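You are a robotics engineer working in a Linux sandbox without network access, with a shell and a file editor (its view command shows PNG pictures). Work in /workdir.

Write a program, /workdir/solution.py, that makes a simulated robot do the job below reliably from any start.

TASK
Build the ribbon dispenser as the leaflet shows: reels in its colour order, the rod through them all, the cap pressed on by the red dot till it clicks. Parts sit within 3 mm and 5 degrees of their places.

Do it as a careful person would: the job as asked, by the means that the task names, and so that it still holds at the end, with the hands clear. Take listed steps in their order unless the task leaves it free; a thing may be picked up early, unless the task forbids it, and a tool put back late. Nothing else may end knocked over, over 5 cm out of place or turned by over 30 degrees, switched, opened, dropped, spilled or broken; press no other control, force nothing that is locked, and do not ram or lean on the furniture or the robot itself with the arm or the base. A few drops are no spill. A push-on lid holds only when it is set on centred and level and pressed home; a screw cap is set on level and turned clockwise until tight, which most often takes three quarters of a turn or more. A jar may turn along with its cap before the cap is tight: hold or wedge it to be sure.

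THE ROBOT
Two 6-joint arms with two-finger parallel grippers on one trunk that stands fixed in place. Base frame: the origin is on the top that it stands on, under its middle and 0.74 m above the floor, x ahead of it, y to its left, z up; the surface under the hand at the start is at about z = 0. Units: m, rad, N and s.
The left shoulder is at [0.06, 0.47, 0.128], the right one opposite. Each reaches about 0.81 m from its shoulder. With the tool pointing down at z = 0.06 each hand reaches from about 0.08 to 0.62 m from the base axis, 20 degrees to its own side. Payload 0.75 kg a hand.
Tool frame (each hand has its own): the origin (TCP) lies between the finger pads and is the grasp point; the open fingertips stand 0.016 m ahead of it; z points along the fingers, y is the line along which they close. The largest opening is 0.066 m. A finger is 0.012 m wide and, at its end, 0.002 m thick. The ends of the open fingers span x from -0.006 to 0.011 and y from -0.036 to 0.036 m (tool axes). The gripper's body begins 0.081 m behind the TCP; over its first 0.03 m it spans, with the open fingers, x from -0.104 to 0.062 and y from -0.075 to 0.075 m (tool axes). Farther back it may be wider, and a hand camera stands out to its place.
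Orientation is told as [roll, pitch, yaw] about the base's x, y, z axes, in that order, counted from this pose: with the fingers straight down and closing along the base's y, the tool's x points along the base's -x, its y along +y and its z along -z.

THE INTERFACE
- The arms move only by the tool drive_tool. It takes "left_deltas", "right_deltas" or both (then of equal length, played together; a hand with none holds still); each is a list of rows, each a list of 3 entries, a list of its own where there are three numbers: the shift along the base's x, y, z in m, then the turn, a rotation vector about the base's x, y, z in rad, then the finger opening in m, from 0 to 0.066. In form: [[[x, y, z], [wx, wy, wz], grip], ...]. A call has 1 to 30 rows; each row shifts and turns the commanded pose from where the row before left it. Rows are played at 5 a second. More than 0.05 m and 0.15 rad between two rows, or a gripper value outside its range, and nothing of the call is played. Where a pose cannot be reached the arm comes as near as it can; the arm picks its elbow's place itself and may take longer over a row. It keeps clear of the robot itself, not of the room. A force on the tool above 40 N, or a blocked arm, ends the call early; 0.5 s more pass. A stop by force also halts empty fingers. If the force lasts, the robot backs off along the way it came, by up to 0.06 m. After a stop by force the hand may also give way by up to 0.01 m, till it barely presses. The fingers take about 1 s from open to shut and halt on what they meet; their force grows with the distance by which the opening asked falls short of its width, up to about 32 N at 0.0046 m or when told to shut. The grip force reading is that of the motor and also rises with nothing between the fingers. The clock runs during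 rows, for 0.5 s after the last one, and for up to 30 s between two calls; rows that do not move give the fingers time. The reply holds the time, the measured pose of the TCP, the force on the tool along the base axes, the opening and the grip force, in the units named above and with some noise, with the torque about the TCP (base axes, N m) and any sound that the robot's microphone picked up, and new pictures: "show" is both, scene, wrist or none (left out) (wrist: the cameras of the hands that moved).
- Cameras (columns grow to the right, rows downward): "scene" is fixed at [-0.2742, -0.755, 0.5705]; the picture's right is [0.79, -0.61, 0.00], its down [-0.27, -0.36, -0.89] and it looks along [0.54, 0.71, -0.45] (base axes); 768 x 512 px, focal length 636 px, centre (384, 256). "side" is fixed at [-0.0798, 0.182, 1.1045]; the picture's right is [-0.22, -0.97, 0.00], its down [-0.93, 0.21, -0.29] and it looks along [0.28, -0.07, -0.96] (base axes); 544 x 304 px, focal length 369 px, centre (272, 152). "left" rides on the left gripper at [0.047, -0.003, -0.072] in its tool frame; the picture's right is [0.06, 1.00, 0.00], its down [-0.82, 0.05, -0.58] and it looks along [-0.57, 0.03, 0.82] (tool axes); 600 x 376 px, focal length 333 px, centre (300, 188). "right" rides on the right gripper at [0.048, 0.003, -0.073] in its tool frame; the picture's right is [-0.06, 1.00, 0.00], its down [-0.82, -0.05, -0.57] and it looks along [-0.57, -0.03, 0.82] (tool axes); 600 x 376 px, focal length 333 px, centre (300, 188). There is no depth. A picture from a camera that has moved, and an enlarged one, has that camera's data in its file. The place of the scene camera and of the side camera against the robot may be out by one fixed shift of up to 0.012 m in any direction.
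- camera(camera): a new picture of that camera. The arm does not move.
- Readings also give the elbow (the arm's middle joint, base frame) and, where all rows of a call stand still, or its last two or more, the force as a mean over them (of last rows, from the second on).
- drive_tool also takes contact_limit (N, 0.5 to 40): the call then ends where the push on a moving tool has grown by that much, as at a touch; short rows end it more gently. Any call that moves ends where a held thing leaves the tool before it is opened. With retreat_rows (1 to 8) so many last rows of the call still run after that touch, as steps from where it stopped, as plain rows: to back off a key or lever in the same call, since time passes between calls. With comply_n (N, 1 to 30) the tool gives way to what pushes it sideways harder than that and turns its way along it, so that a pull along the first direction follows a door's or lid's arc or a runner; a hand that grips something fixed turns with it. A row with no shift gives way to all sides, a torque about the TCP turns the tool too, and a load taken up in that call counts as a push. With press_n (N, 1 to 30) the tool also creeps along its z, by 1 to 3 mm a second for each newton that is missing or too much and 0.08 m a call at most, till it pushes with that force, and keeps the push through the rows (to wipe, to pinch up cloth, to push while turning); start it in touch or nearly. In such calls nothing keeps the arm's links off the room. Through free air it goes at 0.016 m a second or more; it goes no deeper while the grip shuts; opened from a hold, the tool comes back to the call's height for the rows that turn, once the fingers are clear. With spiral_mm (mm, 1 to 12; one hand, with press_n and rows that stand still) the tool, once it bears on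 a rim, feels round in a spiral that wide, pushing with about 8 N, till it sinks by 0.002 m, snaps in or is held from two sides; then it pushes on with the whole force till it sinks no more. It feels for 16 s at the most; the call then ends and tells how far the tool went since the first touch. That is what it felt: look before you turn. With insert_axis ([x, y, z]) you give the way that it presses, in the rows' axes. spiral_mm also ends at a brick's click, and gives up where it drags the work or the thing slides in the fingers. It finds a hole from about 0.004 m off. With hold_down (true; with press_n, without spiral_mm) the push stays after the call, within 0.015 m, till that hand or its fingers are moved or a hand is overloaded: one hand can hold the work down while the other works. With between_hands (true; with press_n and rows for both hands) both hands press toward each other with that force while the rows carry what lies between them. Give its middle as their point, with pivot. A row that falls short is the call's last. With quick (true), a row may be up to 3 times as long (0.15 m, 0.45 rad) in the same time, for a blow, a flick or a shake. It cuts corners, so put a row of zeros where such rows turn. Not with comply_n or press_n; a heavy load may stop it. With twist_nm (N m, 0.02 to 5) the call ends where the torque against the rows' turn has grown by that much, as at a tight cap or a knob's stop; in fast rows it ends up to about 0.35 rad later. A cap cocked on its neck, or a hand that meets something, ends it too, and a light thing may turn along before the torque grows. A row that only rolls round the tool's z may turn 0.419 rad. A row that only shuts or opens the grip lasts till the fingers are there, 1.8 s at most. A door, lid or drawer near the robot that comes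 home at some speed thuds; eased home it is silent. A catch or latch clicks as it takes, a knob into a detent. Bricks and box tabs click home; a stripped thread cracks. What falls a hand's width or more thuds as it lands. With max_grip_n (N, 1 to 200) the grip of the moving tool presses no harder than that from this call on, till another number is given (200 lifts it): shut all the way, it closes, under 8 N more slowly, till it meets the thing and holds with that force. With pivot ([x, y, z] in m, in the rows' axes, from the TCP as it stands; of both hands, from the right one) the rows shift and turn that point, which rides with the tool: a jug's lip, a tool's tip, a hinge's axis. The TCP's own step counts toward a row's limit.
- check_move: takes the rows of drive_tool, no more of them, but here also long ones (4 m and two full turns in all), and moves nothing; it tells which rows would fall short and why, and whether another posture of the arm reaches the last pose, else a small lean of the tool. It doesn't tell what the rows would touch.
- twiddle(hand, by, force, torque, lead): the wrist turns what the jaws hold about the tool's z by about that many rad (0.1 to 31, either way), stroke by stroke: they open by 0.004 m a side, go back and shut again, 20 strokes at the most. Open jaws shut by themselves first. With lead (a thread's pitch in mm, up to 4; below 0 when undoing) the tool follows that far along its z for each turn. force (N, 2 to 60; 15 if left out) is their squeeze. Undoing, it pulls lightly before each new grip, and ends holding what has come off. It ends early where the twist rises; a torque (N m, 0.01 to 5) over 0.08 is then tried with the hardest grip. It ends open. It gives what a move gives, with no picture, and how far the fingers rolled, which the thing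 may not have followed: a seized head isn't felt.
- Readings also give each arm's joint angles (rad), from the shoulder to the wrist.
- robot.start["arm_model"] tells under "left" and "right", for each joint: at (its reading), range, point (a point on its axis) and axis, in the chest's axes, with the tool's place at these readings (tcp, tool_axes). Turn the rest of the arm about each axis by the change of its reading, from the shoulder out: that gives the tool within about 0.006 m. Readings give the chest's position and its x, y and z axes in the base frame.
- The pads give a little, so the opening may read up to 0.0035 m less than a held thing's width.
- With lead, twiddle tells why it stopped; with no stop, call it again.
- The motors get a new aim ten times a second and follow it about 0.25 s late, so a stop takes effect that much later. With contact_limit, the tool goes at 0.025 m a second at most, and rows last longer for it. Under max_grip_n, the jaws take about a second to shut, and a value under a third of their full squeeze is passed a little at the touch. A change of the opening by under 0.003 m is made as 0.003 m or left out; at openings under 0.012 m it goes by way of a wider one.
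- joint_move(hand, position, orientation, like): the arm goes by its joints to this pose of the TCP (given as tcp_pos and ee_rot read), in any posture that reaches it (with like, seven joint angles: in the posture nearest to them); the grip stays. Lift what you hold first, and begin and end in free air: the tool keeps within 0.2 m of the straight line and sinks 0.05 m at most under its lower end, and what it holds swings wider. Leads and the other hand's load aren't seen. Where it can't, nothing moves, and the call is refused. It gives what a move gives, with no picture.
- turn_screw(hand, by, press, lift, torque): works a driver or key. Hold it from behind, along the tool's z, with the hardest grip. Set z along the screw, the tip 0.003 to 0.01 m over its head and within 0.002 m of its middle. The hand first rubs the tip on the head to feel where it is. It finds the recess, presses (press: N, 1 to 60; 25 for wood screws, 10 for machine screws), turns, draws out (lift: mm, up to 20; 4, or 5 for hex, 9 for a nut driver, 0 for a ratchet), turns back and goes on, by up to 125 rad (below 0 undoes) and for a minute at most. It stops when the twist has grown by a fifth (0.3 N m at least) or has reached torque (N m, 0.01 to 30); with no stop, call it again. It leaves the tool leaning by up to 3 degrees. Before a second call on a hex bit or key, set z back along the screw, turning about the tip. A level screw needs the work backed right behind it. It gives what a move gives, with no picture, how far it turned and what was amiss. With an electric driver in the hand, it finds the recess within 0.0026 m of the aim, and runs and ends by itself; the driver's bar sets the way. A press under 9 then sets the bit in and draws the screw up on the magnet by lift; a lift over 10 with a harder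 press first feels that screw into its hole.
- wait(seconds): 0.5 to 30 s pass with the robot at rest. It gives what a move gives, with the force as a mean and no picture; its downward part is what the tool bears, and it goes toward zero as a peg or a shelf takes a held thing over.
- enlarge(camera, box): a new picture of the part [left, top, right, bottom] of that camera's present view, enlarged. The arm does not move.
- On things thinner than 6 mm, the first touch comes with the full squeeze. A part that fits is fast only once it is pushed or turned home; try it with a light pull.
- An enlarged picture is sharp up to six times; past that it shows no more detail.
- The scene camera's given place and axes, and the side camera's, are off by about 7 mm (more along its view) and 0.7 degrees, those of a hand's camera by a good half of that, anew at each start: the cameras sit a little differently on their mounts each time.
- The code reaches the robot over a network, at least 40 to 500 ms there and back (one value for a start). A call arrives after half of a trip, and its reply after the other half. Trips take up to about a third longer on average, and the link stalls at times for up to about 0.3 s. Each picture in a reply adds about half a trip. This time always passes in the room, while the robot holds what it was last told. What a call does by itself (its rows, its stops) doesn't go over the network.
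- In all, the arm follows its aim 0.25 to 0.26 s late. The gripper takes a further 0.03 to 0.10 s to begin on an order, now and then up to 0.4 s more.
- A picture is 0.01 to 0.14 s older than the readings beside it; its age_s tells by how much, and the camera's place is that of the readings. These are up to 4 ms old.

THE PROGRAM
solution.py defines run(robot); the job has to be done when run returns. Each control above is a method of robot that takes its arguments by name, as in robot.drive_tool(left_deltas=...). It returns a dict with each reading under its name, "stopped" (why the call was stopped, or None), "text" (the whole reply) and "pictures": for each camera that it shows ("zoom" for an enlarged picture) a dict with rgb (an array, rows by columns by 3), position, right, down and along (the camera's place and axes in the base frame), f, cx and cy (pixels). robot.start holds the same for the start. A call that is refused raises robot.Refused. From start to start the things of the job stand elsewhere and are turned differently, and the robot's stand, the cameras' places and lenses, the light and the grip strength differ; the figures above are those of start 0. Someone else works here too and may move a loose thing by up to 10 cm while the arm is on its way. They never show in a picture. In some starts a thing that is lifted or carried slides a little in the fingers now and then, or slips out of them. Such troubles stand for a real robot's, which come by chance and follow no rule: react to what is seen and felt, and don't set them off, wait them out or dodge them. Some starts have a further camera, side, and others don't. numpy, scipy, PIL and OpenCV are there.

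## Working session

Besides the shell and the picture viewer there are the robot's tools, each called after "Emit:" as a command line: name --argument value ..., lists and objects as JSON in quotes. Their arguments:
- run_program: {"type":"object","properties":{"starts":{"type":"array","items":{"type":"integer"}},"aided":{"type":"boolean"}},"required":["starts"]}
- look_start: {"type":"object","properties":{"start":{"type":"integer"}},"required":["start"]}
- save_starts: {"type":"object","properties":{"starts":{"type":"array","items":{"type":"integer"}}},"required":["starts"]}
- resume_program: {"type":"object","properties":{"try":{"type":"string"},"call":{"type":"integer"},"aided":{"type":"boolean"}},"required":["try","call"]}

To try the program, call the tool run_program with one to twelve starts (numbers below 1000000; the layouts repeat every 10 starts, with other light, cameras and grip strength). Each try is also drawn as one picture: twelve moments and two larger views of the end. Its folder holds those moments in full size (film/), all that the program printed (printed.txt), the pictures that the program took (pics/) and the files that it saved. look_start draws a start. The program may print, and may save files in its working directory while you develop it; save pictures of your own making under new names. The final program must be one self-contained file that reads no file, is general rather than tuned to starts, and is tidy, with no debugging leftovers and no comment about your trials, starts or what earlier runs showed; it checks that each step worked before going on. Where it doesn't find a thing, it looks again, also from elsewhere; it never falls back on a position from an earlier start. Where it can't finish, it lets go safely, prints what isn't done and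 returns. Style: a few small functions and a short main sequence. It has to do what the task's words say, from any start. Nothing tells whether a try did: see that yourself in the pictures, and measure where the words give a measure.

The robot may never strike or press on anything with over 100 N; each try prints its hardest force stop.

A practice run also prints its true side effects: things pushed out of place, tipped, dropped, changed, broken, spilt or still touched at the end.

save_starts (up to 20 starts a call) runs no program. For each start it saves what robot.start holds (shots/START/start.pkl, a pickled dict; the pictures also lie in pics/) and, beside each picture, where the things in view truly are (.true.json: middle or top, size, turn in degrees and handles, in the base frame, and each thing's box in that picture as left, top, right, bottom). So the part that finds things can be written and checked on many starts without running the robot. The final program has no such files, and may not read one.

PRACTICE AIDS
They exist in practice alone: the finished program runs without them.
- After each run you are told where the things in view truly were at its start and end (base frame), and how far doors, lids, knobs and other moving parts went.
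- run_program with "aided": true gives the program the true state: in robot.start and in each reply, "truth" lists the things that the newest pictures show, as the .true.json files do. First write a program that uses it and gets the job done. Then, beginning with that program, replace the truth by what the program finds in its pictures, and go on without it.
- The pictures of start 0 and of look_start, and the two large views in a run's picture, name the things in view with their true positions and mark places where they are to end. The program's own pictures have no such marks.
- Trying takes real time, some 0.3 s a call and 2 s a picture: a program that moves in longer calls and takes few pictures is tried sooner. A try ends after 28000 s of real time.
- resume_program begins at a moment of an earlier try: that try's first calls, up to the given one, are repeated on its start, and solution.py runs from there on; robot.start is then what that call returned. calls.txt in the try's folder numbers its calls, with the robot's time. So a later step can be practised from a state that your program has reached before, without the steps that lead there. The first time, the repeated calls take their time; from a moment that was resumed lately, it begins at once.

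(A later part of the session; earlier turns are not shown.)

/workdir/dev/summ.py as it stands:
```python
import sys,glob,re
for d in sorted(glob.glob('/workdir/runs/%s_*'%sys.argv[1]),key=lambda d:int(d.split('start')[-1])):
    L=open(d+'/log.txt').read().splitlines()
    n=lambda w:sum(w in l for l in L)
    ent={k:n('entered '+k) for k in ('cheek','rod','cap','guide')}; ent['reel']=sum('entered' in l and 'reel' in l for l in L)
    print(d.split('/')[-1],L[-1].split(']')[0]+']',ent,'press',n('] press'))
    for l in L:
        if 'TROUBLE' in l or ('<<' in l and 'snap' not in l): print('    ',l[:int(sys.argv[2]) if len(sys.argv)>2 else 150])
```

Emit:
run_program --starts '[300,301,302,303,304,305,306,307,308,309]'

```text
start 300: the program ran to its end; ended at 717 s after 424 calls; force stops 0; side effects: none; picture: runs/037_start300/film.png
truly, at the start (base frame, m): dispenser base middle [0.202, 0.037, 0.018], turned -94.0 degrees; dispenser cheek middle [0.211, -0.124, 0.043], turned -104.0 degrees; dispenser cheek middle [0.196, -0.182, 0.043], turned -104.0 degrees; red satin reel middle [0.249, 0.284, 0.038], turned -61.0 degrees; yellow satin reel middle [0.19, 0.389, 0.038], turned -61.0 degrees; green satin reel middle [0.278, 0.232, 0.038], turned -61.0 degrees; blue satin reel middle [0.219, 0.336, 0.038], turned -61.0 degrees; guide bar middle [0.171, -0.279, 0.024], turned -104.0 degrees; reel rod middle [0.029, 0.167, 0.024], turned 10.0 degrees; red rod cap middle [-0.001, -0.175, 0.02], turned 123.0 degrees; reel cradle middle [0.234, 0.31, 0.008], turned -61.0 degrees; orange overlock cone middle [0.53, 0.505, 0.051], turned -90.0 degrees; parts board middle [0.188, -0.216, 0.009], turned -104.0 degrees; teal overlock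 cone middle [0.55, 0.58, 0.051], turned -90.0 degrees; leaflet middle [0.47, 0.051, 0.133], turned -88.0 degrees
truly, at the end (base frame, m): dispenser base middle [0.202, 0.033, 0.018], turned -95.0 degrees; dispenser cheek middle [0.206, -0.048, 0.042], turned -94.0 degrees; dispenser cheek middle [0.219, 0.111, 0.042], turned -95.0 degrees; red satin reel middle [0.217, 0.09, 0.048], turned -95.0 degrees; yellow satin reel middle [0.214, 0.05, 0.048], turned -95.0 degrees; green satin reel middle [0.211, 0.012, 0.048], turned -95.0 degrees; blue satin reel middle [0.207, -0.028, 0.048], turned -95.0 degrees; guide bar middle [0.163, 0.036, 0.027], turned -95.0 degrees; reel rod middle [0.213, 0.037, 0.048], turned -5.0 degrees; red rod cap middle [0.204, -0.067, 0.048], turned 175.0 degrees; reel cradle middle [0.234, 0.31, 0.008], turned -61.0 degrees; parts board middle [0.188, -0.216, 0.009], turned -104.0 degrees; orange overlock cone middle [0.53, 0.505, 0.051], turned -90.0 degrees; teal overlock cone middle [0.55, 0.58, 0.051], turned -90.0 degrees; rod rest middle [0.03, 0.163, 0.012], turned -80.0 degrees
Done.

start 301: the program ran to its end; ended at 837 s after 487 calls; force stops 0; side effects: none; picture: runs/037_start301/film.png
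truly, at the start (base frame, m): dispenser base middle [0.183, -0.087, 0.018], turned -89.0 degrees; dispenser cheek middle [0.308, -0.195, 0.043], turned -88.0 degrees; dispenser cheek middle [0.31, -0.255, 0.043], turned -88.0 degrees; red satin reel middle [0.168, 0.205, 0.038], turned -99.0 degrees; yellow satin reel middle [0.186, 0.323, 0.038], turned -99.0 degrees; green satin reel middle [0.159, 0.146, 0.038], turned -99.0 degrees; blue satin reel middle [0.177, 0.264, 0.038], turned -99.0 degrees; guide bar middle [0.313, -0.355, 0.024], turned -88.0 degrees; reel rod middle [0.022, 0.214, 0.024], turned 8.0 degrees; red rod cap middle [0.024, -0.224, 0.02], turned 115.0 degrees; leaflet middle [0.417, 0.077, 0.133], turned -93.0 degrees; parts board middle [0.311, -0.29, 0.009], turned -88.0 degrees; reel cradle middle [0.173, 0.235, 0.008], turned -99.0 degrees; orange overlock cone middle [0.53, 0.405, 0.051], turned -90.0 degrees; teal overlock cone middle [0.55, 0.48, 0.051], turned -90.0 degrees; rod rest middle [0.024, 0.21, 0.012], turned -82.0 degrees
truly, at the end (base frame, m): dispenser base middle [0.184, -0.092, 0.018], turned -93.0 degrees; dispenser cheek middle [0.198, -0.013, 0.042], turned -93.0 degrees; dispenser cheek middle [0.189, -0.172, 0.042], turned -93.0 degrees; red satin reel middle [0.196, -0.035, 0.048], turned -93.0 degrees; yellow satin reel middle [0.195, -0.073, 0.048], turned -93.0 degrees; green satin reel middle [0.193, -0.112, 0.048], turned -93.0 degrees; blue satin reel middle [0.191, -0.152, 0.048], turned -93.0 degrees; guide bar middle [0.144, -0.091, 0.027], turned -93.0 degrees; reel rod middle [0.194, -0.086, 0.048], turned -3.0 degrees; red rod cap middle [0.189, -0.191, 0.048], turned 177.0 degrees; parts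 board middle [0.311, -0.29, 0.009], turned -88.0 degrees; reel cradle middle [0.171, 0.235, 0.008], turned -99.0 degrees; orange overlock cone middle [0.53, 0.405, 0.051], turned -90.0 degrees; teal overlock cone middle [0.55, 0.48, 0.051], turned -90.0 degrees; cap rest middle [0.024, -0.224, 0.006], turned -65.0 degrees; rod rest middle [0.024, 0.21, 0.012], turned -82.0 degrees
Done.

start 302: the program ran to its end; ended at 731 s after 456 calls; force stops 0; side effects: none; picture: runs/037_start302/film.png
truly, at the start (base frame, m): dispenser base middle [0.149, -0.046, 0.018], turned -107.0 degrees; dispenser cheek middle [0.223, -0.265, 0.043], turned -88.0 degrees; dispenser cheek middle [0.225, -0.325, 0.043], turned -88.0 degrees; red satin reel middle [0.32, 0.104, 0.038], turned -77.0 degrees; yellow satin reel middle [0.292, 0.221, 0.038], turned -77.0 degrees; green satin reel middle [0.333, 0.046, 0.038], turned -77.0 degrees; blue satin reel middle [0.306, 0.163, 0.038], turned -77.0 degrees; guide bar middle [0.228, -0.425, 0.024], turned -88.0 degrees; reel rod middle [0.11, 0.257, 0.024], turned -25.0 degrees; red rod cap middle [-0.008, -0.265, 0.02], turned 120.0 degrees; leaflet middle [0.491, -0.124, 0.133], turned -92.0 degrees; reel cradle middle [0.313, 0.133, 0.008], turned -77.0 degrees; rod rest middle [0.109, 0.253, 0.012], turned -115.0 degrees; parts board middle [0.226, -0.36, 0.009], turned -88.0 degrees; orange overlock cone middle [0.53, 0.405, 0.051], turned -90.0 degrees
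truly, at the end (base frame, m): dispenser base middle [0.148, -0.048, 0.018], turned -108.0 degrees; dispenser cheek middle [0.133, -0.127, 0.042], turned -108.0 degrees; dispenser cheek middle [0.182, 0.025, 0.042], turned -108.0 degrees; red satin reel middle [0.176, 0.006, 0.048], turned -108.0 degrees; yellow satin reel middle [0.163, -0.034, 0.048], turned -108.0 degrees; green satin reel middle [0.152, -0.071, 0.048], turned -108.0 degrees; blue satin reel middle [0.139, -0.11, 0.048], turned -108.0 degrees; guide bar middle [0.111, -0.036, 0.027], turned -108.0 degrees; reel rod middle [0.16, -0.046, 0.048], turned -18.0 degrees; red rod cap middle [0.128, -0.146, 0.048], turned 162.0 degrees; parts board middle [0.229, -0.359, 0.009], turned -89.0 degrees; orange overlock cone middle [0.53, 0.405, 0.051], turned -90.0 degrees; rod rest middle [0.109, 0.253, 0.012], turned -115.0 degrees; teal overlock cone middle [0.55, 0.48, 0.051], turned -90.0 degrees; reel cradle middle [0.312, 0.134, 0.008], turned -77.0 degrees; cap rest middle [-0.009, -0.265, 0.006], turned -60.0 degrees
Trouble with the guide bar: the guide bar was gripped askew, and now lies where the hand can stand upright
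Done.

start 303: the program ran to its end; ended at 749 s after 402 calls; force stops 0; side effects: none; picture: runs/037_start303/film.png
truly, at the start (base frame, m): dispenser base middle [0.176, -0.06, 0.018], turned -63.0 degrees; dispenser cheek middle [0.262, -0.234, 0.043], turned -106.0 degrees; dispenser cheek middle [0.245, -0.292, 0.043], turned -106.0 degrees; red satin reel middle [0.162, 0.17, 0.038], turned -104.0 degrees; yellow satin reel middle [0.191, 0.287, 0.038], turned -104.0 degrees; green satin reel middle [0.147, 0.112, 0.038], turned -104.0 degrees; blue satin reel middle [0.176, 0.228, 0.038], turned -104.0 degrees; guide bar middle [0.217, -0.388, 0.024], turned -106.0 degrees; reel rod middle [0.003, 0.222, 0.024], turned -32.0 degrees; red rod cap middle [0.1, -0.238, 0.02], turned 82.0 degrees; leaflet middle [0.427, -0.042, 0.133], turned -92.0 degrees; reel cradle middle [0.169, 0.199, 0.008], turned -104.0 degrees; parts board middle [0.236, -0.325, 0.009], turned -106.0 degrees; cap rest middle [0.1, -0.238, 0.006], turned -98.0 degrees; rod rest middle [0.002, 0.218, 0.012], turned -122.0 degrees; orange overlock cone middle [0.53, 0.405, 0.051], turned -90.0 degrees
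truly, at the end (base frame, m): dispenser base middle [0.177, -0.061, 0.018], turned -63.0 degrees; dispenser cheek middle [0.15, 0.014, 0.042], turned -63.0 degrees; dispenser cheek middle [0.223, -0.128, 0.042], turned -63.0 degrees; red satin reel middle [0.159, -0.004, 0.048], turned -63.0 degrees; yellow satin reel middle [0.178, -0.041, 0.048], turned -63.0 degrees; green satin reel middle [0.195, -0.075, 0.048], turned -63.0 degrees; blue satin reel middle [0.214, -0.111, 0.048], turned -63.0 degrees; guide bar middle [0.142, -0.079, 0.027], turned -63.0 degrees; reel rod middle [0.184, -0.051, 0.048], turned 27.0 degrees; red rod cap middle [0.231, -0.145, 0.048], turned -153.0 degrees; parts board middle [0.236, -0.325, 0.009], turned -106.0 degrees; orange overlock cone middle [0.53, 0.405, 0.051], turned -90.0 degrees; reel cradle middle [0.167, 0.2, 0.008], turned -104.0 degrees; cap rest middle [0.099, -0.238, 0.006], turned -98.0 degrees; teal overlock cone middle [0.55, 0.48, 0.051], turned -90.0 degrees; rod rest middle [0.001, 0.218, 0.012], turned -122.0 degrees
Done.

start 304: the program ran to its end; ended at 652 s after 379 calls; force stops 0; side effects: none; picture: runs/037_start304/film.png
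truly, at the start (base frame, m): dispenser base middle [0.173, -0.049, 0.018], turned -73.0 degrees; dispenser cheek middle [0.267, -0.218, 0.043], turned -98.0 degrees; dispenser cheek middle [0.258, -0.277, 0.043], turned -98.0 degrees; red satin reel middle [0.178, 0.183, 0.038], turned -75.0 degrees; yellow satin reel middle [0.147, 0.299, 0.038], turned -75.0 degrees; green satin reel middle [0.193, 0.125, 0.038], turned -75.0 degrees; blue satin reel middle [0.162, 0.241, 0.038], turned -75.0 degrees; guide bar middle [0.244, -0.376, 0.024], turned -98.0 degrees; reel rod middle [0.028, 0.206, 0.024], turned 24.0 degrees; red rod cap middle [0.075, -0.286, 0.02], turned 73.0 degrees; leaflet middle [0.467, -0.025, 0.133], turned -81.0 degrees; reel cradle middle [0.17, 0.212, 0.008], turned -75.0 degrees; parts board middle [0.253, -0.312, 0.009], turned -98.0 degrees; rod rest middle [0.031, 0.202, 0.012], turned -66.0 degrees; orange overlock cone middle [0.53, 0.455, 0.051], turned -90.0 degrees; cap rest middle [0.075, -0.286, 0.006], turned -107.0 degrees
truly, at the end (base frame, m): dispenser base middle [0.175, -0.052, 0.018], turned -73.0 degrees; dispenser cheek middle [0.207, -0.125, 0.042], turned -73.0 degrees; dispenser cheek middle [0.161, 0.028, 0.042], turned -73.0 degrees; red satin reel middle [0.167, 0.008, 0.048], turned -73.0 degrees; yellow satin reel middle [0.179, -0.031, 0.048], turned -73.0 degrees; green satin reel middle [0.19, -0.068, 0.048], turned -73.0 degrees; blue satin reel middle [0.202, -0.108, 0.048], turned -73.0 degrees; guide bar middle [0.137, -0.063, 0.027], turned -73.0 degrees; reel rod middle [0.183, -0.043, 0.048], turned 17.0 degrees; red rod cap middle [0.213, -0.143, 0.048], turned -163.0 degrees; parts board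 middle [0.253, -0.312, 0.009], turned -98.0 degrees; cap rest middle [0.076, -0.286, 0.006], turned -107.0 degrees; reel cradle middle [0.169, 0.212, 0.008], turned -75.0 degrees; orange overlock cone middle [0.53, 0.455, 0.051], turned -90.0 degrees; teal overlock cone middle [0.55, 0.53, 0.051], turned -90.0 degrees; rod rest middle [0.03, 0.202, 0.012], turned -66.0 degrees
Done.

start 305: the program ran to its end; ended at 812 s after 487 calls; force stops 0; side effects: none; picture: runs/037_start305/film.png
truly, at the start (base frame, m): dispenser base middle [0.202, -0.045, 0.018], turned -58.0 degrees; dispenser cheek middle [0.326, -0.224, 0.043], turned -118.0 degrees; dispenser cheek middle [0.298, -0.277, 0.043], turned -118.0 degrees; red satin reel middle [0.223, 0.182, 0.038], turned -76.0 degrees; yellow satin reel middle [0.194, 0.298, 0.038], turned -76.0 degrees; green satin reel middle [0.238, 0.124, 0.038], turned -76.0 degrees; blue satin reel middle [0.208, 0.24, 0.038], turned -76.0 degrees; guide bar middle [0.251, -0.365, 0.024], turned -118.0 degrees; reel rod middle [0.024, 0.224, 0.024], turned -23.0 degrees; red rod cap middle [0.015, -0.286, 0.02], turned 94.0 degrees; leaflet middle [0.464, 0.063, 0.133], turned -95.0 degrees; orange overlock cone middle [0.53, 0.405, 0.051], turned -90.0 degrees; teal overlock cone middle [0.55, 0.48, 0.051], turned -90.0 degrees; reel cradle middle [0.216, 0.211, 0.008], turned -76.0 degrees; parts board middle [0.281, -0.307, 0.009], turned -118.0 degrees; rod rest middle [0.023, 0.22, 0.012], turned -113.0 degrees
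truly, at the end (base frame, m): dispenser base middle [0.205, -0.05, 0.018], turned -57.0 degrees; dispenser cheek middle [0.257, -0.112, 0.042], turned -57.0 degrees; dispenser cheek middle [0.17, 0.022, 0.042], turned -57.0 degrees; red satin reel middle [0.181, 0.005, 0.048], turned -57.0 degrees; yellow satin reel middle [0.204, -0.029, 0.048], turned -57.0 degrees; green satin reel middle [0.225, -0.062, 0.048], turned -57.0 degrees; blue satin reel middle [0.247, -0.096, 0.048], turned -57.0 degrees; guide bar middle [0.172, -0.072, 0.027], turned -57.0 degrees; reel rod middle [0.21, -0.039, 0.048], turned 33.0 degrees; red rod cap middle [0.267, -0.128, 0.048], turned -147.0 degrees; parts board middle [0.281, -0.307, 0.009], turned -118.0 degrees; reel cradle middle [0.213, 0.211, 0.008], turned -76.0 degrees; orange overlock cone middle [0.53, 0.405, 0.051], turned -90.0 degrees; cap rest middle [0.015, -0.287, 0.006], turned -86.0 degrees; rod rest middle [0.022, 0.22, 0.012], turned -113.0 degrees
Trouble with the cap: a move was cut short: out of reach
Done.

start 306: the program ran to its end; ended at 771 s after 490 calls; force stops 0; side effects: none; picture: runs/037_start306/film.png
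truly, at the start (base frame, m): dispenser base middle [0.181, 0.062, 0.018], turned -87.0 degrees; dispenser cheek middle [0.186, -0.1, 0.043], turned -91.0 degrees; dispenser cheek middle [0.184, -0.16, 0.043], turned -91.0 degrees; red satin reel middle [0.189, 0.317, 0.038], turned -101.0 degrees; yellow satin reel middle [0.211, 0.435, 0.038], turned -101.0 degrees; green satin reel middle [0.177, 0.258, 0.038], turned -101.0 degrees; blue satin reel middle [0.2, 0.376, 0.038], turned -101.0 degrees; guide bar middle [0.183, -0.26, 0.024], turned -91.0 degrees; reel rod middle [0.01, 0.242, 0.024], turned 7.0 degrees; red rod cap middle [0.098, -0.172, 0.02], turned 127.0 degrees; leaflet middle [0.433, 0.012, 0.133], turned -108.0 degrees; parts board middle [0.184, -0.195, 0.009], turned -91.0 degrees; reel cradle middle [0.194, 0.347, 0.008], turned -101.0 degrees; cap rest middle [0.098, -0.172, 0.006], turned -53.0 degrees; orange overlock cone middle [0.53, 0.505, 0.051], turned -90.0 degrees; teal overlock cone middle [0.55, 0.58, 0.051], turned -90.0 degrees
truly, at the end (base frame, m): dispenser base middle [0.181, 0.053, 0.018], turned -88.0 degrees; dispenser cheek middle [0.194, -0.026, 0.042], turned -88.0 degrees; dispenser cheek middle [0.188, 0.133, 0.042], turned -88.0 degrees; red satin reel middle [0.189, 0.112, 0.048], turned -88.0 degrees; yellow satin reel middle [0.191, 0.072, 0.048], turned -88.0 degrees; green satin reel middle [0.192, 0.033, 0.048], turned -88.0 degrees; blue satin reel middle [0.193, -0.006, 0.048], turned -88.0 degrees; guide bar middle [0.142, 0.052, 0.027], turned -88.0 degrees; reel rod middle [0.191, 0.059, 0.048], turned 2.0 degrees; red rod cap middle [0.194, -0.046, 0.048], turned -178.0 degrees; reel cradle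 middle [0.193, 0.347, 0.008], turned -101.0 degrees; orange overlock cone middle [0.53, 0.505, 0.051], turned -90.0 degrees; parts board middle [0.184, -0.195, 0.009], turned -91.0 degrees; teal overlock cone middle [0.55, 0.58, 0.051], turned -90.0 degrees; cap rest middle [0.097, -0.172, 0.006], turned -53.0 degrees; rod rest middle [0.01, 0.237, 0.012], turned -83.0 degrees
Done.

start 307: the program ran to its end; ended at 772 s after 433 calls; force stops 0; side effects: none; picture: runs/037_start307/film.png
truly, at the start (base frame, m): dispenser base middle [0.204, -0.039, 0.018], turned -83.0 degrees; dispenser cheek middle [0.232, -0.254, 0.043], turned -81.0 degrees; dispenser cheek middle [0.242, -0.313, 0.043], turned -81.0 degrees; red satin reel middle [0.233, 0.2, 0.038], turned -88.0 degrees; yellow satin reel middle [0.228, 0.32, 0.038], turned -88.0 degrees; green satin reel middle [0.235, 0.14, 0.038], turned -88.0 degrees; blue satin reel middle [0.23, 0.26, 0.038], turned -88.0 degrees; guide bar middle [0.258, -0.412, 0.024], turned -81.0 degrees; reel rod middle [0.085, 0.222, 0.024], turned -1.0 degrees; red rod cap middle [0.144, -0.329, 0.02], turned 101.0 degrees; leaflet middle [0.447, 0.036, 0.133], turned -97.0 degrees; reel cradle middle [0.231, 0.23, 0.008], turned -88.0 degrees; orange overlock cone middle [0.53, 0.405, 0.051], turned -90.0 degrees; rod rest middle [0.086, 0.218, 0.012], turned -91.0 degrees; teal overlock cone middle [0.55, 0.48, 0.051], turned -90.0 degrees; parts board middle [0.247, -0.348, 0.009], turned -81.0 degrees
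truly, at the end (base frame, m): dispenser base middle [0.204, -0.044, 0.018], turned -84.0 degrees; dispenser cheek middle [0.223, -0.123, 0.042], turned -83.0 degrees; dispenser cheek middle [0.205, 0.036, 0.042], turned -84.0 degrees; red satin reel middle [0.208, 0.015, 0.048], turned -84.0 degrees; yellow satin reel middle [0.212, -0.025, 0.048], turned -84.0 degrees; green satin reel middle [0.216, -0.064, 0.048], turned -85.0 degrees; blue satin reel middle [0.221, -0.104, 0.048], turned -84.0 degrees; guide bar middle [0.165, -0.049, 0.027], turned -84.0 degrees; reel rod middle [0.213, -0.038, 0.048], turned 6.0 degrees; red rod cap middle [0.225, -0.142, 0.048], turned -174.0 degrees; parts board middle [0.247, -0.347, 0.009], turned -81.0 degrees; cap rest middle [0.144, -0.329, 0.006], turned -79.0 degrees; reel cradle middle [0.229, 0.23, 0.008], turned -88.0 degrees; orange overlock cone middle [0.53, 0.405, 0.051], turned -90.0 degrees; rod rest middle [0.085, 0.218, 0.012], turned -91.0 degrees; teal overlock cone middle [0.55, 0.48, 0.051], turned -90.0 degrees
Done.

start 308: the program ran to its end; ended at 796 s after 454 calls; force stops 0; side effects: none; picture: runs/037_start308/film.png
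truly, at the start (base frame, m): dispenser base middle [0.143, 0.023, 0.018], turned -75.0 degrees; dispenser cheek middle [0.201, -0.144, 0.043], turned -95.0 degrees; dispenser cheek middle [0.195, -0.204, 0.043], turned -95.0 degrees; red satin reel middle [0.23, 0.293, 0.038], turned -90.0 degrees; yellow satin reel middle [0.231, 0.413, 0.038], turned -90.0 degrees; green satin reel middle [0.23, 0.233, 0.038], turned -90.0 degrees; blue satin reel middle [0.231, 0.353, 0.038], turned -90.0 degrees; guide bar middle [0.187, -0.304, 0.024], turned -95.0 degrees; reel rod middle [0.008, 0.249, 0.024], turned -28.0 degrees; red rod cap middle [0.035, -0.22, 0.02], turned 71.0 degrees; reel cradle middle [0.23, 0.323, 0.008], turned -90.0 degrees; orange overlock cone middle [0.53, 0.505, 0.051], turned -90.0 degrees; teal overlock cone middle [0.55, 0.58, 0.051], turned -90.0 degrees; parts board middle [0.192, -0.239, 0.009], turned -95.0 degrees; rod rest middle [0.007, 0.244, 0.012], turned -117.0 degrees
truly, at the end (base frame, m): dispenser base middle [0.144, 0.021, 0.018], turned -76.0 degrees; dispenser cheek middle [0.133, 0.101, 0.042], turned -76.0 degrees; dispenser cheek middle [0.173, -0.054, 0.042], turned -76.0 degrees; red satin reel middle [0.139, 0.081, 0.048], turned -76.0 degrees; yellow satin reel middle [0.149, 0.042, 0.048], turned -76.0 degrees; green satin reel middle [0.159, 0.003, 0.048], turned -76.0 degrees; blue satin reel middle [0.169, -0.036, 0.048], turned -76.0 degrees; guide bar middle [0.106, 0.011, 0.027], turned -76.0 degrees; reel rod middle [0.152, 0.029, 0.048], turned 15.0 degrees; red rod cap middle [0.179, -0.073, 0.048], turned 15.0 degrees; reel cradle middle [0.229, 0.323, 0.008], turned -90.0 degrees; parts board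 middle [0.192, -0.239, 0.009], turned -95.0 degrees; orange overlock cone middle [0.53, 0.505, 0.051], turned -90.0 degrees; cap rest middle [0.035, -0.22, 0.006], turned -109.0 degrees; rod rest middle [0.006, 0.245, 0.012], turned -118.0 degrees; teal overlock cone middle [0.55, 0.58, 0.051], turned -90.0 degrees
Done.

start 309: the program ran to its end; ended at 846 s after 423 calls; force stops 0; side effects: none; picture: runs/037_start309/film.png
truly, at the start (base frame, m): dispenser base middle [0.206, 0.063, 0.018], turned -101.0 degrees; dispenser cheek middle [0.268, -0.128, 0.043], turned -123.0 degrees; dispenser cheek middle [0.236, -0.178, 0.043], turned -123.0 degrees; red satin reel middle [0.236, 0.311, 0.038], turned -104.0 degrees; yellow satin reel middle [0.265, 0.427, 0.038], turned -104.0 degrees; green satin reel middle [0.222, 0.252, 0.038], turned -104.0 degrees; blue satin reel middle [0.25, 0.369, 0.038], turned -104.0 degrees; guide bar middle [0.182, -0.262, 0.024], turned -123.0 degrees; reel rod middle [0.058, 0.201, 0.024], turned 23.0 degrees; red rod cap middle [0.062, -0.232, 0.02], turned 58.0 degrees; reel cradle middle [0.243, 0.34, 0.008], turned -104.0 degrees; leaflet middle [0.452, 0.094, 0.133], turned -88.0 degrees; parts board middle [0.217, -0.208, 0.009], turned -123.0 degrees; rod rest middle [0.061, 0.197, 0.012], turned -67.0 degrees; orange overlock cone middle [0.53, 0.505, 0.051], turned -90.0 degrees
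truly, at the end (base frame, m): dispenser base middle [0.203, 0.049, 0.018], turned -101.0 degrees; dispenser cheek middle [0.197, -0.032, 0.042], turned -102.0 degrees; dispenser cheek middle [0.229, 0.125, 0.042], turned -102.0 degrees; red satin reel middle [0.224, 0.105, 0.048], turned -101.0 degrees; yellow satin reel middle [0.216, 0.065, 0.048], turned -101.0 degrees; green satin reel middle [0.208, 0.027, 0.048], turned -101.0 degrees; blue satin reel middle [0.2, -0.012, 0.048], turned -101.0 degrees; guide bar middle [0.164, 0.057, 0.027], turned -102.0 degrees; reel rod middle [0.214, 0.053, 0.048], turned -12.0 degrees; red rod cap middle [0.193, -0.05, 0.048], turned 168.0 degrees; reel cradle middle [0.242, 0.34, 0.008], turned -104.0 degrees; orange overlock cone middle [0.53, 0.505, 0.051], turned -90.0 degrees; parts board middle [0.217, -0.208, 0.009], turned -123.0 degrees; cap rest middle [0.063, -0.233, 0.006], turned -122.0 degrees; teal overlock cone middle [0.55, 0.58, 0.051], turned -90.0 degrees; rod rest middle [0.061, 0.197, 0.012], turned -67.0 degrees
Done.
```

```bash
cd /workdir && python3 dev/summ.py 037 130; head -30 dev/endchk.py; echo ...; head -20 dev/endreel.py; echo ...; head -30 dev/endfit.py; ls runs/037_start300 | grep -v '^n[0-9]'; cat runs/037_start300/printed.txt
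```

```text
037_start300 [c419 t701 p96] {'cheek': 3, 'rod': 2, 'cap': 1, 'guide': 1, 'reel': 4} press 19
037_start301 [c481 t821 p138] {'cheek': 2, 'rod': 2, 'cap': 1, 'guide': 1, 'reel': 5} press 26
037_start302 [c449 t712 p59] {'cheek': 2, 'rod': 2, 'cap': 1, 'guide': 1, 'reel': 4} press 11
     [c415 t664 p55] TROUBLE guide bar the guide bar was gripped askew, and now lies where the hand can stand upright
037_start303 [c396 t730 p79] {'cheek': 2, 'rod': 2, 'cap': 1, 'guide': 1, 'reel': 4} press 9
037_start304 [c372 t633 p76] {'cheek': 2, 'rod': 2, 'cap': 1, 'guide': 1, 'reel': 4} press 9
037_start305 [c483 t798 p108] {'cheek': 2, 'rod': 2, 'cap': 1, 'guide': 3, 'reel': 4} press 22
     [c345 t575 p66]   << drive_tool {'right hand out of reach, approached as far as the arm can': "row 5 (row 5: the arm would meet th
     [c345 t575 p66] TROUBLE cap a move was cut short: out of reach
037_start306 [c482 t750 p95] {'cheek': 2, 'rod': 2, 'cap': 1, 'guide': 1, 'reel': 4} press 24
037_start307 [c427 t753 p87] {'cheek': 2, 'rod': 2, 'cap': 1, 'guide': 1, 'reel': 4} press 22
037_start308 [c448 t777 p73] {'cheek': 2, 'rod': 2, 'cap': 1, 'guide': 1, 'reel': 4} press 24
037_start309 [c418 t828 p92] {'cheek': 5, 'rod': 2, 'cap': 1, 'guide': 1, 'reel': 4} press 8
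from common import *
for pat in sys.argv[1:]:
  for run in sorted(glob.glob(f'/workdir/runs/{pat}_*')):
    f=sorted(glob.glob(run+'/n*.pkl'))
    T={}
    for g in f[-6:]:
        t=load(g)['truth']; t=t['things'] if isinstance(t,dict) else t
        for x in t or []: T[x['name'],round(x['centre'][1]*20) if 'cheek' in x['name'] else 0]=x
    if not T: continue
    b=T['dispenser base',0]; B=pose(np.array(b['centre'])*[1e3,1e3,0])@turn(Z,b['yaw'])
    out=[]
    for (n,_),x in T.items():
        if any(w in n for w in ('cheek','satin','guide','reel rod','rod cap')):
            p=carry(inv(B),1e3*np.array(x['centre'])); out.append((p[0],f"{n.split()[0][:3] if 'satin' in n else n.split()[-1][:3]}({p[0]:.1f},{p[1]:.1f},{p[2]:.1f} t{x['tilt']})"))
    print(run[-11:],' '.join(s for _,s in sorted(out)))
...
import glob,re,sys,numpy as np
np.set_printoptions(precision=1,suppress=True,linewidth=200)
def arr(s): return [np.array(x.split(),float) for x in re.findall(r'\[([-\d. e+]+)\]',s)]
for c in ('red','blue'):
  rows=[]
  for d in sorted(sum((glob.glob(f'/workdir/runs/{r}_*') for r in sys.argv[1:]),[])):
    ent=None;hold=None
    for l in open(d+'/log.txt'):
        if '] hold' in l: hold=l.split('] hold')[1].split('margin')[0].split(')')[1]
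        if f'entered {c} reel' in l: ent=arr(l)
        if f'placed {c} reel' in l and ent:
            rows.append((ent[1][0],d[-8:],hold,ent[0],ent[1][[2,4]],arr(l)[0])); ent=None
  print(c)
  for r in sorted(rows,key=lambda r:r[0]): print(f'{r[0]:.1f}',r[1],r[2],r[3][[0,4,5]],r[4],'->',r[5][[0,2,4,5]])
...
from common import *
for pat in sys.argv[1:]:
  for run in sorted(glob.glob(f'/workdir/runs/{pat}_*')):
    f=sorted(glob.glob(run+'/n*.pkl')); acc={}
    for g in f[-16:]:
        d=load(g)
        if not d['label'].startswith('sight'): continue
        B=d['bodies']
        for i,b in enumerate(B[1:]):
            if b['seen']>60 and b['match']>0.8:
                R=inv(B[0]['pose'])@b['pose']; acc.setdefault((i,b['shape']),[]).append((np.degrees(np.arcsin(-R[2,0])),np.degrees(np.arcsin(R[1,0]))))
    print(run[-11:],' '.join(f"{k[1][:2]}({np.median(v,0)[0]:.1f},{np.median(v,0)[1]:.1f})" for k,v in sorted(acc.items())))
calls.txt
film
film.png
log.txt
moves.pkl
pics
printed.txt
solution.py
state0.pkl
state1.pkl
state2.pkl
state3.pkl
state4.pkl
state5.pkl
state6.pkl
state7.pkl
state8.pkl
state9.pkl
Done.
```

View /workdir/runs/037_start309/film.png

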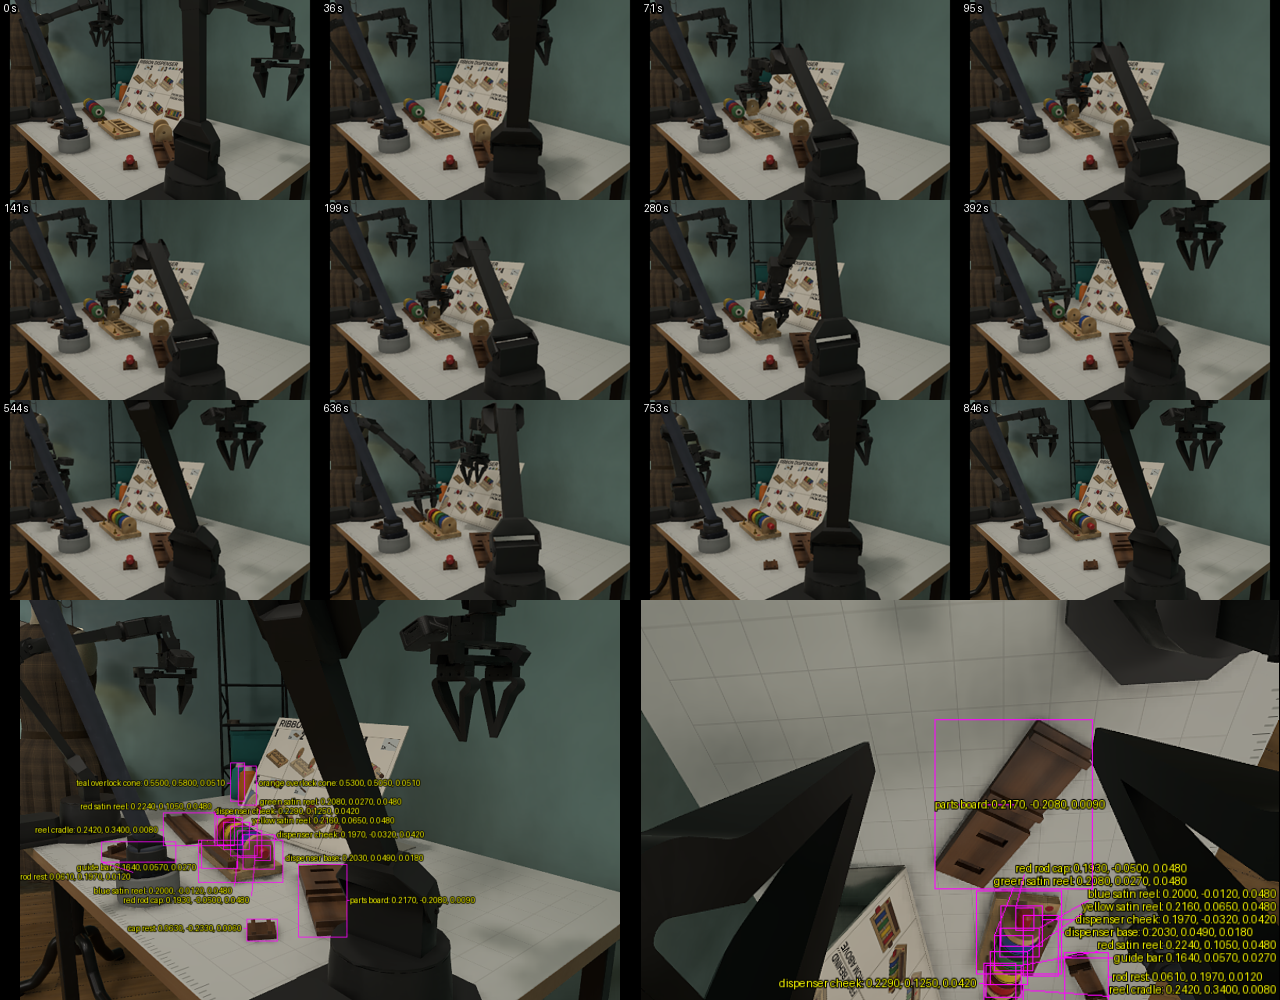

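```bash
cd /workdir && cat > dev/endnum.py <<'E'
import numpy as np,sys
# base x y yaw | cheek cheek red yellow green blue bar rod cap (x y each)
seats=None
for l in sys.stdin:
    v=l.split(); name=v[0]; v=np.array(v[1:],float); P=v[3:].reshape(-1,2)-v[:2]
    d=P[1]-P[0]; a=np.radians(v[2]); e=np.array([np.cos(a),np.sin(a)]); 
    e2=d/np.linalg.norm(d)*np.sign(d@e); e=(e+e2)/np.linalg.norm(e+e2)
    L=np.c_[P@e,P@[-e[1],e[0]]]
    S=np.array([(80*np.sign(L[0,0]),10),(80*np.sign(L[1,0]),10),(-60,10),(-20,10),(20,10),(60,10),(0,-39),(-5.5,10),(99,10)])
    print(name,np.linalg.norm(L-S,axis=1).round(1), 'x',(L-S)[:,0].round(1))
E
python3 dev/endnum.py <<'E'
300 202 33 -95 206 -48 219 111 217 90 214 50 211 12 207 -28 163 36 213 37 204 -67
301 184 -92 -93 198 -13 189 -172 196 -35 195 -73 193 -112 191 -152 144 -91 194 -86 189 -191
302 148 -48 -108 133 -127 182 25 176 6 163 -34 152 -71 139 -110 111 -36 160 -46 128 -146
303 177 -61 -63 150 14 223 -128 159 -4 178 -41 195 -75 214 -111 142 -79 184 -51 231 -145
304 175 -52 -73 207 -125 161 28 167 8 179 -31 190 -68 202 -108 137 -63 183 -43 213 -143
305 205 -50 -57 257 -112 170 22 181 5 204 -29 225 -62 247 -96 172 -72 210 -39 267 -128
306 181 53 -88 194 -26 188 133 189 112 191 72 192 33 193 -6 142 52 191 59 194 -46
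307 204 -44 -84 223 -123 205 36 208 15 212 -25 216 -64 221 -104 165 -49 213 -38 225 -142
308 144 21 -76 133 101 173 -54 139 81 149 42 159 3 169 -36 106 11 152 29 179 -73
309 203 49 -101 197 -32 229 125 224 105 216 65 208 27 200 -12 164 57 214 53 193 -50
E
cd dev; python3 endfit.py 037; cd ..; grep -E "cheek" runs/037_start309/log.txt | grep -E "line up|entered|hold" | cut -c1-175 | head -24
```

```text
300 [0.9 0.9 1.9 2.1 0.8 0.4 0.3 0.9 0.6] x [0.4 0.8 1.9 2.  0.2 0.4 0.3 0.6 0.5]
301 [0.5 0.8 2.7 0.4 0.5 0.5 1.5 1.1 0.6] x [ 0.4 -0.4  2.4  0.4 -0.5 -0.5  1.2 -1.  -0.4]
302 [0.2 0.2 0.  2.1 1.1 1.8 0.1 0.8 1.2] x [-0.2  0.1  0.   2.1  0.7  1.8 -0.  -0.1  0.4]
303 [0.9 0.7 1.1 2.7 0.8 1.4 0.4 0.8 0.4] x [ 0.9  0.6  1.1  2.7  0.7  1.4  0.1 -0.2  0.4]
304 [1.  0.6 0.4 1.1 0.4 1.5 0.7 0.8 0.9] x [-0.9 -0.6  0.3  1.1 -0.3  1.4 -0.5 -0.8 -0.9]
305 [0.4 0.6 0.8 1.9 1.  1.5 0.8 1.  0.5] x [ 0.3  0.6  0.8  1.8  1.   1.5  0.5 -1.   0.2]
306 [0.6 0.3 1.3 1.5 0.5 0.6 0.4 0.2 0.7] x [-0.6  0.3  1.3  1.4  0.4 -0.6 -0.4 -0.1  0.4]
307 [0.7 0.7 1.8 2.  1.2 1.5 0.8 0.7 0.7] x [0.6 0.6 1.8 2.  1.2 1.5 0.7 0.5 0.7]
308 [1.  0.4 0.6 0.9 1.1 1.4 0.5 0.4 1.1] x [-0.2 -0.2  0.6  0.9  1.1  1.4  0.3 -0.3  0.7]
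309 [0.6 0.8 1.  1.8 1.  1.1 0.8 0.6 0.5] x [ 0.6  0.4  1.   1.8  0.6  0.4 -0.2 -0.6  0. ]
37_start300 CH(0.7,0.2) RE(0.2,-0.5) RE(-0.6,-0.7) RE(-0.6,1.1) RE(-1.4,-1.1) BA(0.1,0.0)
37_start301 CH(0.4,0.2) RE(0.5,-0.7) RE(-1.5,-0.5) RE(-0.7,-1.0) RE(-1.9,-2.0) BA(0.1,0.0)
37_start302 CH(-0.5,0.5) RE(-0.1,-0.1) RE(-0.8,-0.8) RE(-0.1,0.6) RE(-1.1,-0.5) BA(-0.0,0.4)
37_start303 CH(-0.0,-0.1) RE(-1.0,-2.2) RE(-1.2,-1.2) RE(-0.8,-0.4) RE(-1.3,-0.5) BA(0.2,-0.1)
37_start304 CH(0.3,0.1) RE(0.3,-1.6) RE(-1.0,-0.7) RE(-0.3,-0.2) RE(-0.9,-0.9) BA(-0.2,0.0)
37_start305 CH(-0.1,-0.2) RE(-3.1,-1.6) RE(-2.2,-0.7) RE(-0.9,-0.7) RE(-1.1,-1.0) BA(0.1,0.2)
37_start306 CH(0.1,-0.2) RE(0.0,-0.3) RE(-1.0,-0.6) RE(-0.2,-0.2) RE(-0.9,-0.5) BA(0.3,-0.1)
37_start307 CH(0.5,0.1) RE(0.0,-0.3) RE(-0.8,-0.4) RE(-1.0,-1.4) RE(-0.9,-1.5) BA(0.4,0.0)
37_start308 CH(-0.5,0.0) RE(0.7,-0.3) RE(-0.5,-0.6) RE(-0.5,-0.3) RE(-0.2,-0.8) BA(-0.2,0.0)
37_start309 CH(-0.2,0.2) RE(0.4,-0.5) RE(-0.8,-1.0) RE(-0.2,0.1) RE(-1.6,-1.1) BA(0.2,0.0)
[c34 t76 p8] line up cheek [-1.  0. 22.] [ 0.93 -0.5  -1.15  0.33 -0.01  0.72] in hand [  -1.13    0.2    -2.69 -176.07   -0.32   32.69]
[c40 t87 p9] line up cheek [ 0.  0. 13.] [-0.89 -0.08  0.11 -0.17  0.08  0.13] in hand [  -1.15    0.18   -2.67 -176.12   -0.08   32.76]
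[c42 t91 p10] entered cheek [-1.13  0.27  9.73  0.03  0.93  0.11] in hand [  -1.29    0.18   -2.7  -176.25    0.28   31.89]
[c49 t104 p11] line up cheek [ 0.  0. 13.] [-0.64 -0.53 -0.14 -0.2  -1.01  0.06] in hand [  -1.19    0.17   -2.7  -176.1    -0.23   33.24]
[c58 t120 p12] line up cheek [ 0.  0. 13.] [-2.47 -0.16  0.08 -0.17  0.22 -0.  ] in hand [  -1.19    0.16   -2.71 -176.18   -0.35   33.21]
[c67 t137 p13] line up cheek [ 0.  0. 13.] [-1.17 -0.04 -0.59  0.04 -0.05  0.21] in hand [  -1.2     0.16   -2.7  -176.11    0.06   33.2 ]
[c69 t141 p13] entered cheek [-0.91 -0.17  9.49  0.11  1.31  0.5 ] in hand [  -1.27    0.17   -2.73 -176.35    0.34   31.96]
[c75 t151 p14] line up cheek [-0.7  0.  13. ] [ 0.05  0.08  0.18 -0.33 -0.94 -0.31] in hand [  -1.18    0.14   -2.72 -176.24   -0.2    33.26]
[c84 t167 p15] line up cheek [-0.7  0.  13. ] [-0.39  1.17  0.37  0.21  0.09 -0.14] in hand [  -1.24    0.14   -2.69 -176.26    0.2    33.31]
[c93 t183 p16] line up cheek [-0.7  0.  13. ] [-1.02  0.64 -0.23  0.14  0.18  0.39] in hand [  -1.2     0.14   -2.7  -176.23    0.11   33.28]
[c95 t188 p17] entered cheek [-1.87  0.7  10.08 -0.04  0.77  0.21] in hand [  -1.59    0.1    -2.78 -176.27    0.17   33.98]
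[c99 t195 p19] line up cheek [ 0.7  0.  13. ] [-1.92 -0.27  0.63 -0.05 -1.2   0.01] in hand [  -1.61    0.08   -2.75 -175.83   -0.02   35.88]
[c105 t206 p21] line up cheek [ 0.7  0.  13. ] [-1.92 -0.39 -0.27 -0.11 -0.04  0.27] in hand [  -1.65    0.08   -2.76 -175.93   -0.19   36.07]
[c114 t224 p22] line up cheek [ 0.7  0.  13. ] [-1.58 -0.    1.08  0.05 -0.08  0.41] in hand [  -1.69    0.08   -2.75 -175.87    0.31   36.17]
[c116 t228 p23] entered cheek [ 0.04  0.01  1.97 -0.12 -0.21 -0.47] in hand [  -1.68    0.09   -2.73 -175.51   -0.19   36.35]
[c135 t265 p26] line up cheek [ 1.  0. 22.] [ 0.56  0.72 -0.09 -0.09  0.02 -0.48] in hand [  -1.83    0.16   -3.86 -176.37   -1.04   32.15]
[c137 t269 p28] line up cheek [ 0.  0. 13.] [ 0.32  0.25 -0.23  0.08 -0.44  0.58] in hand [  -1.93    0.13   -3.86 -176.5    -0.54   32.72]
[c139 t274 p29] entered cheek [ 0.41 -0.45  2.06 -0.01 -0.12  0.27] in hand [  -1.89    0.12   -3.88 -176.54   -0.26   33.29]
```

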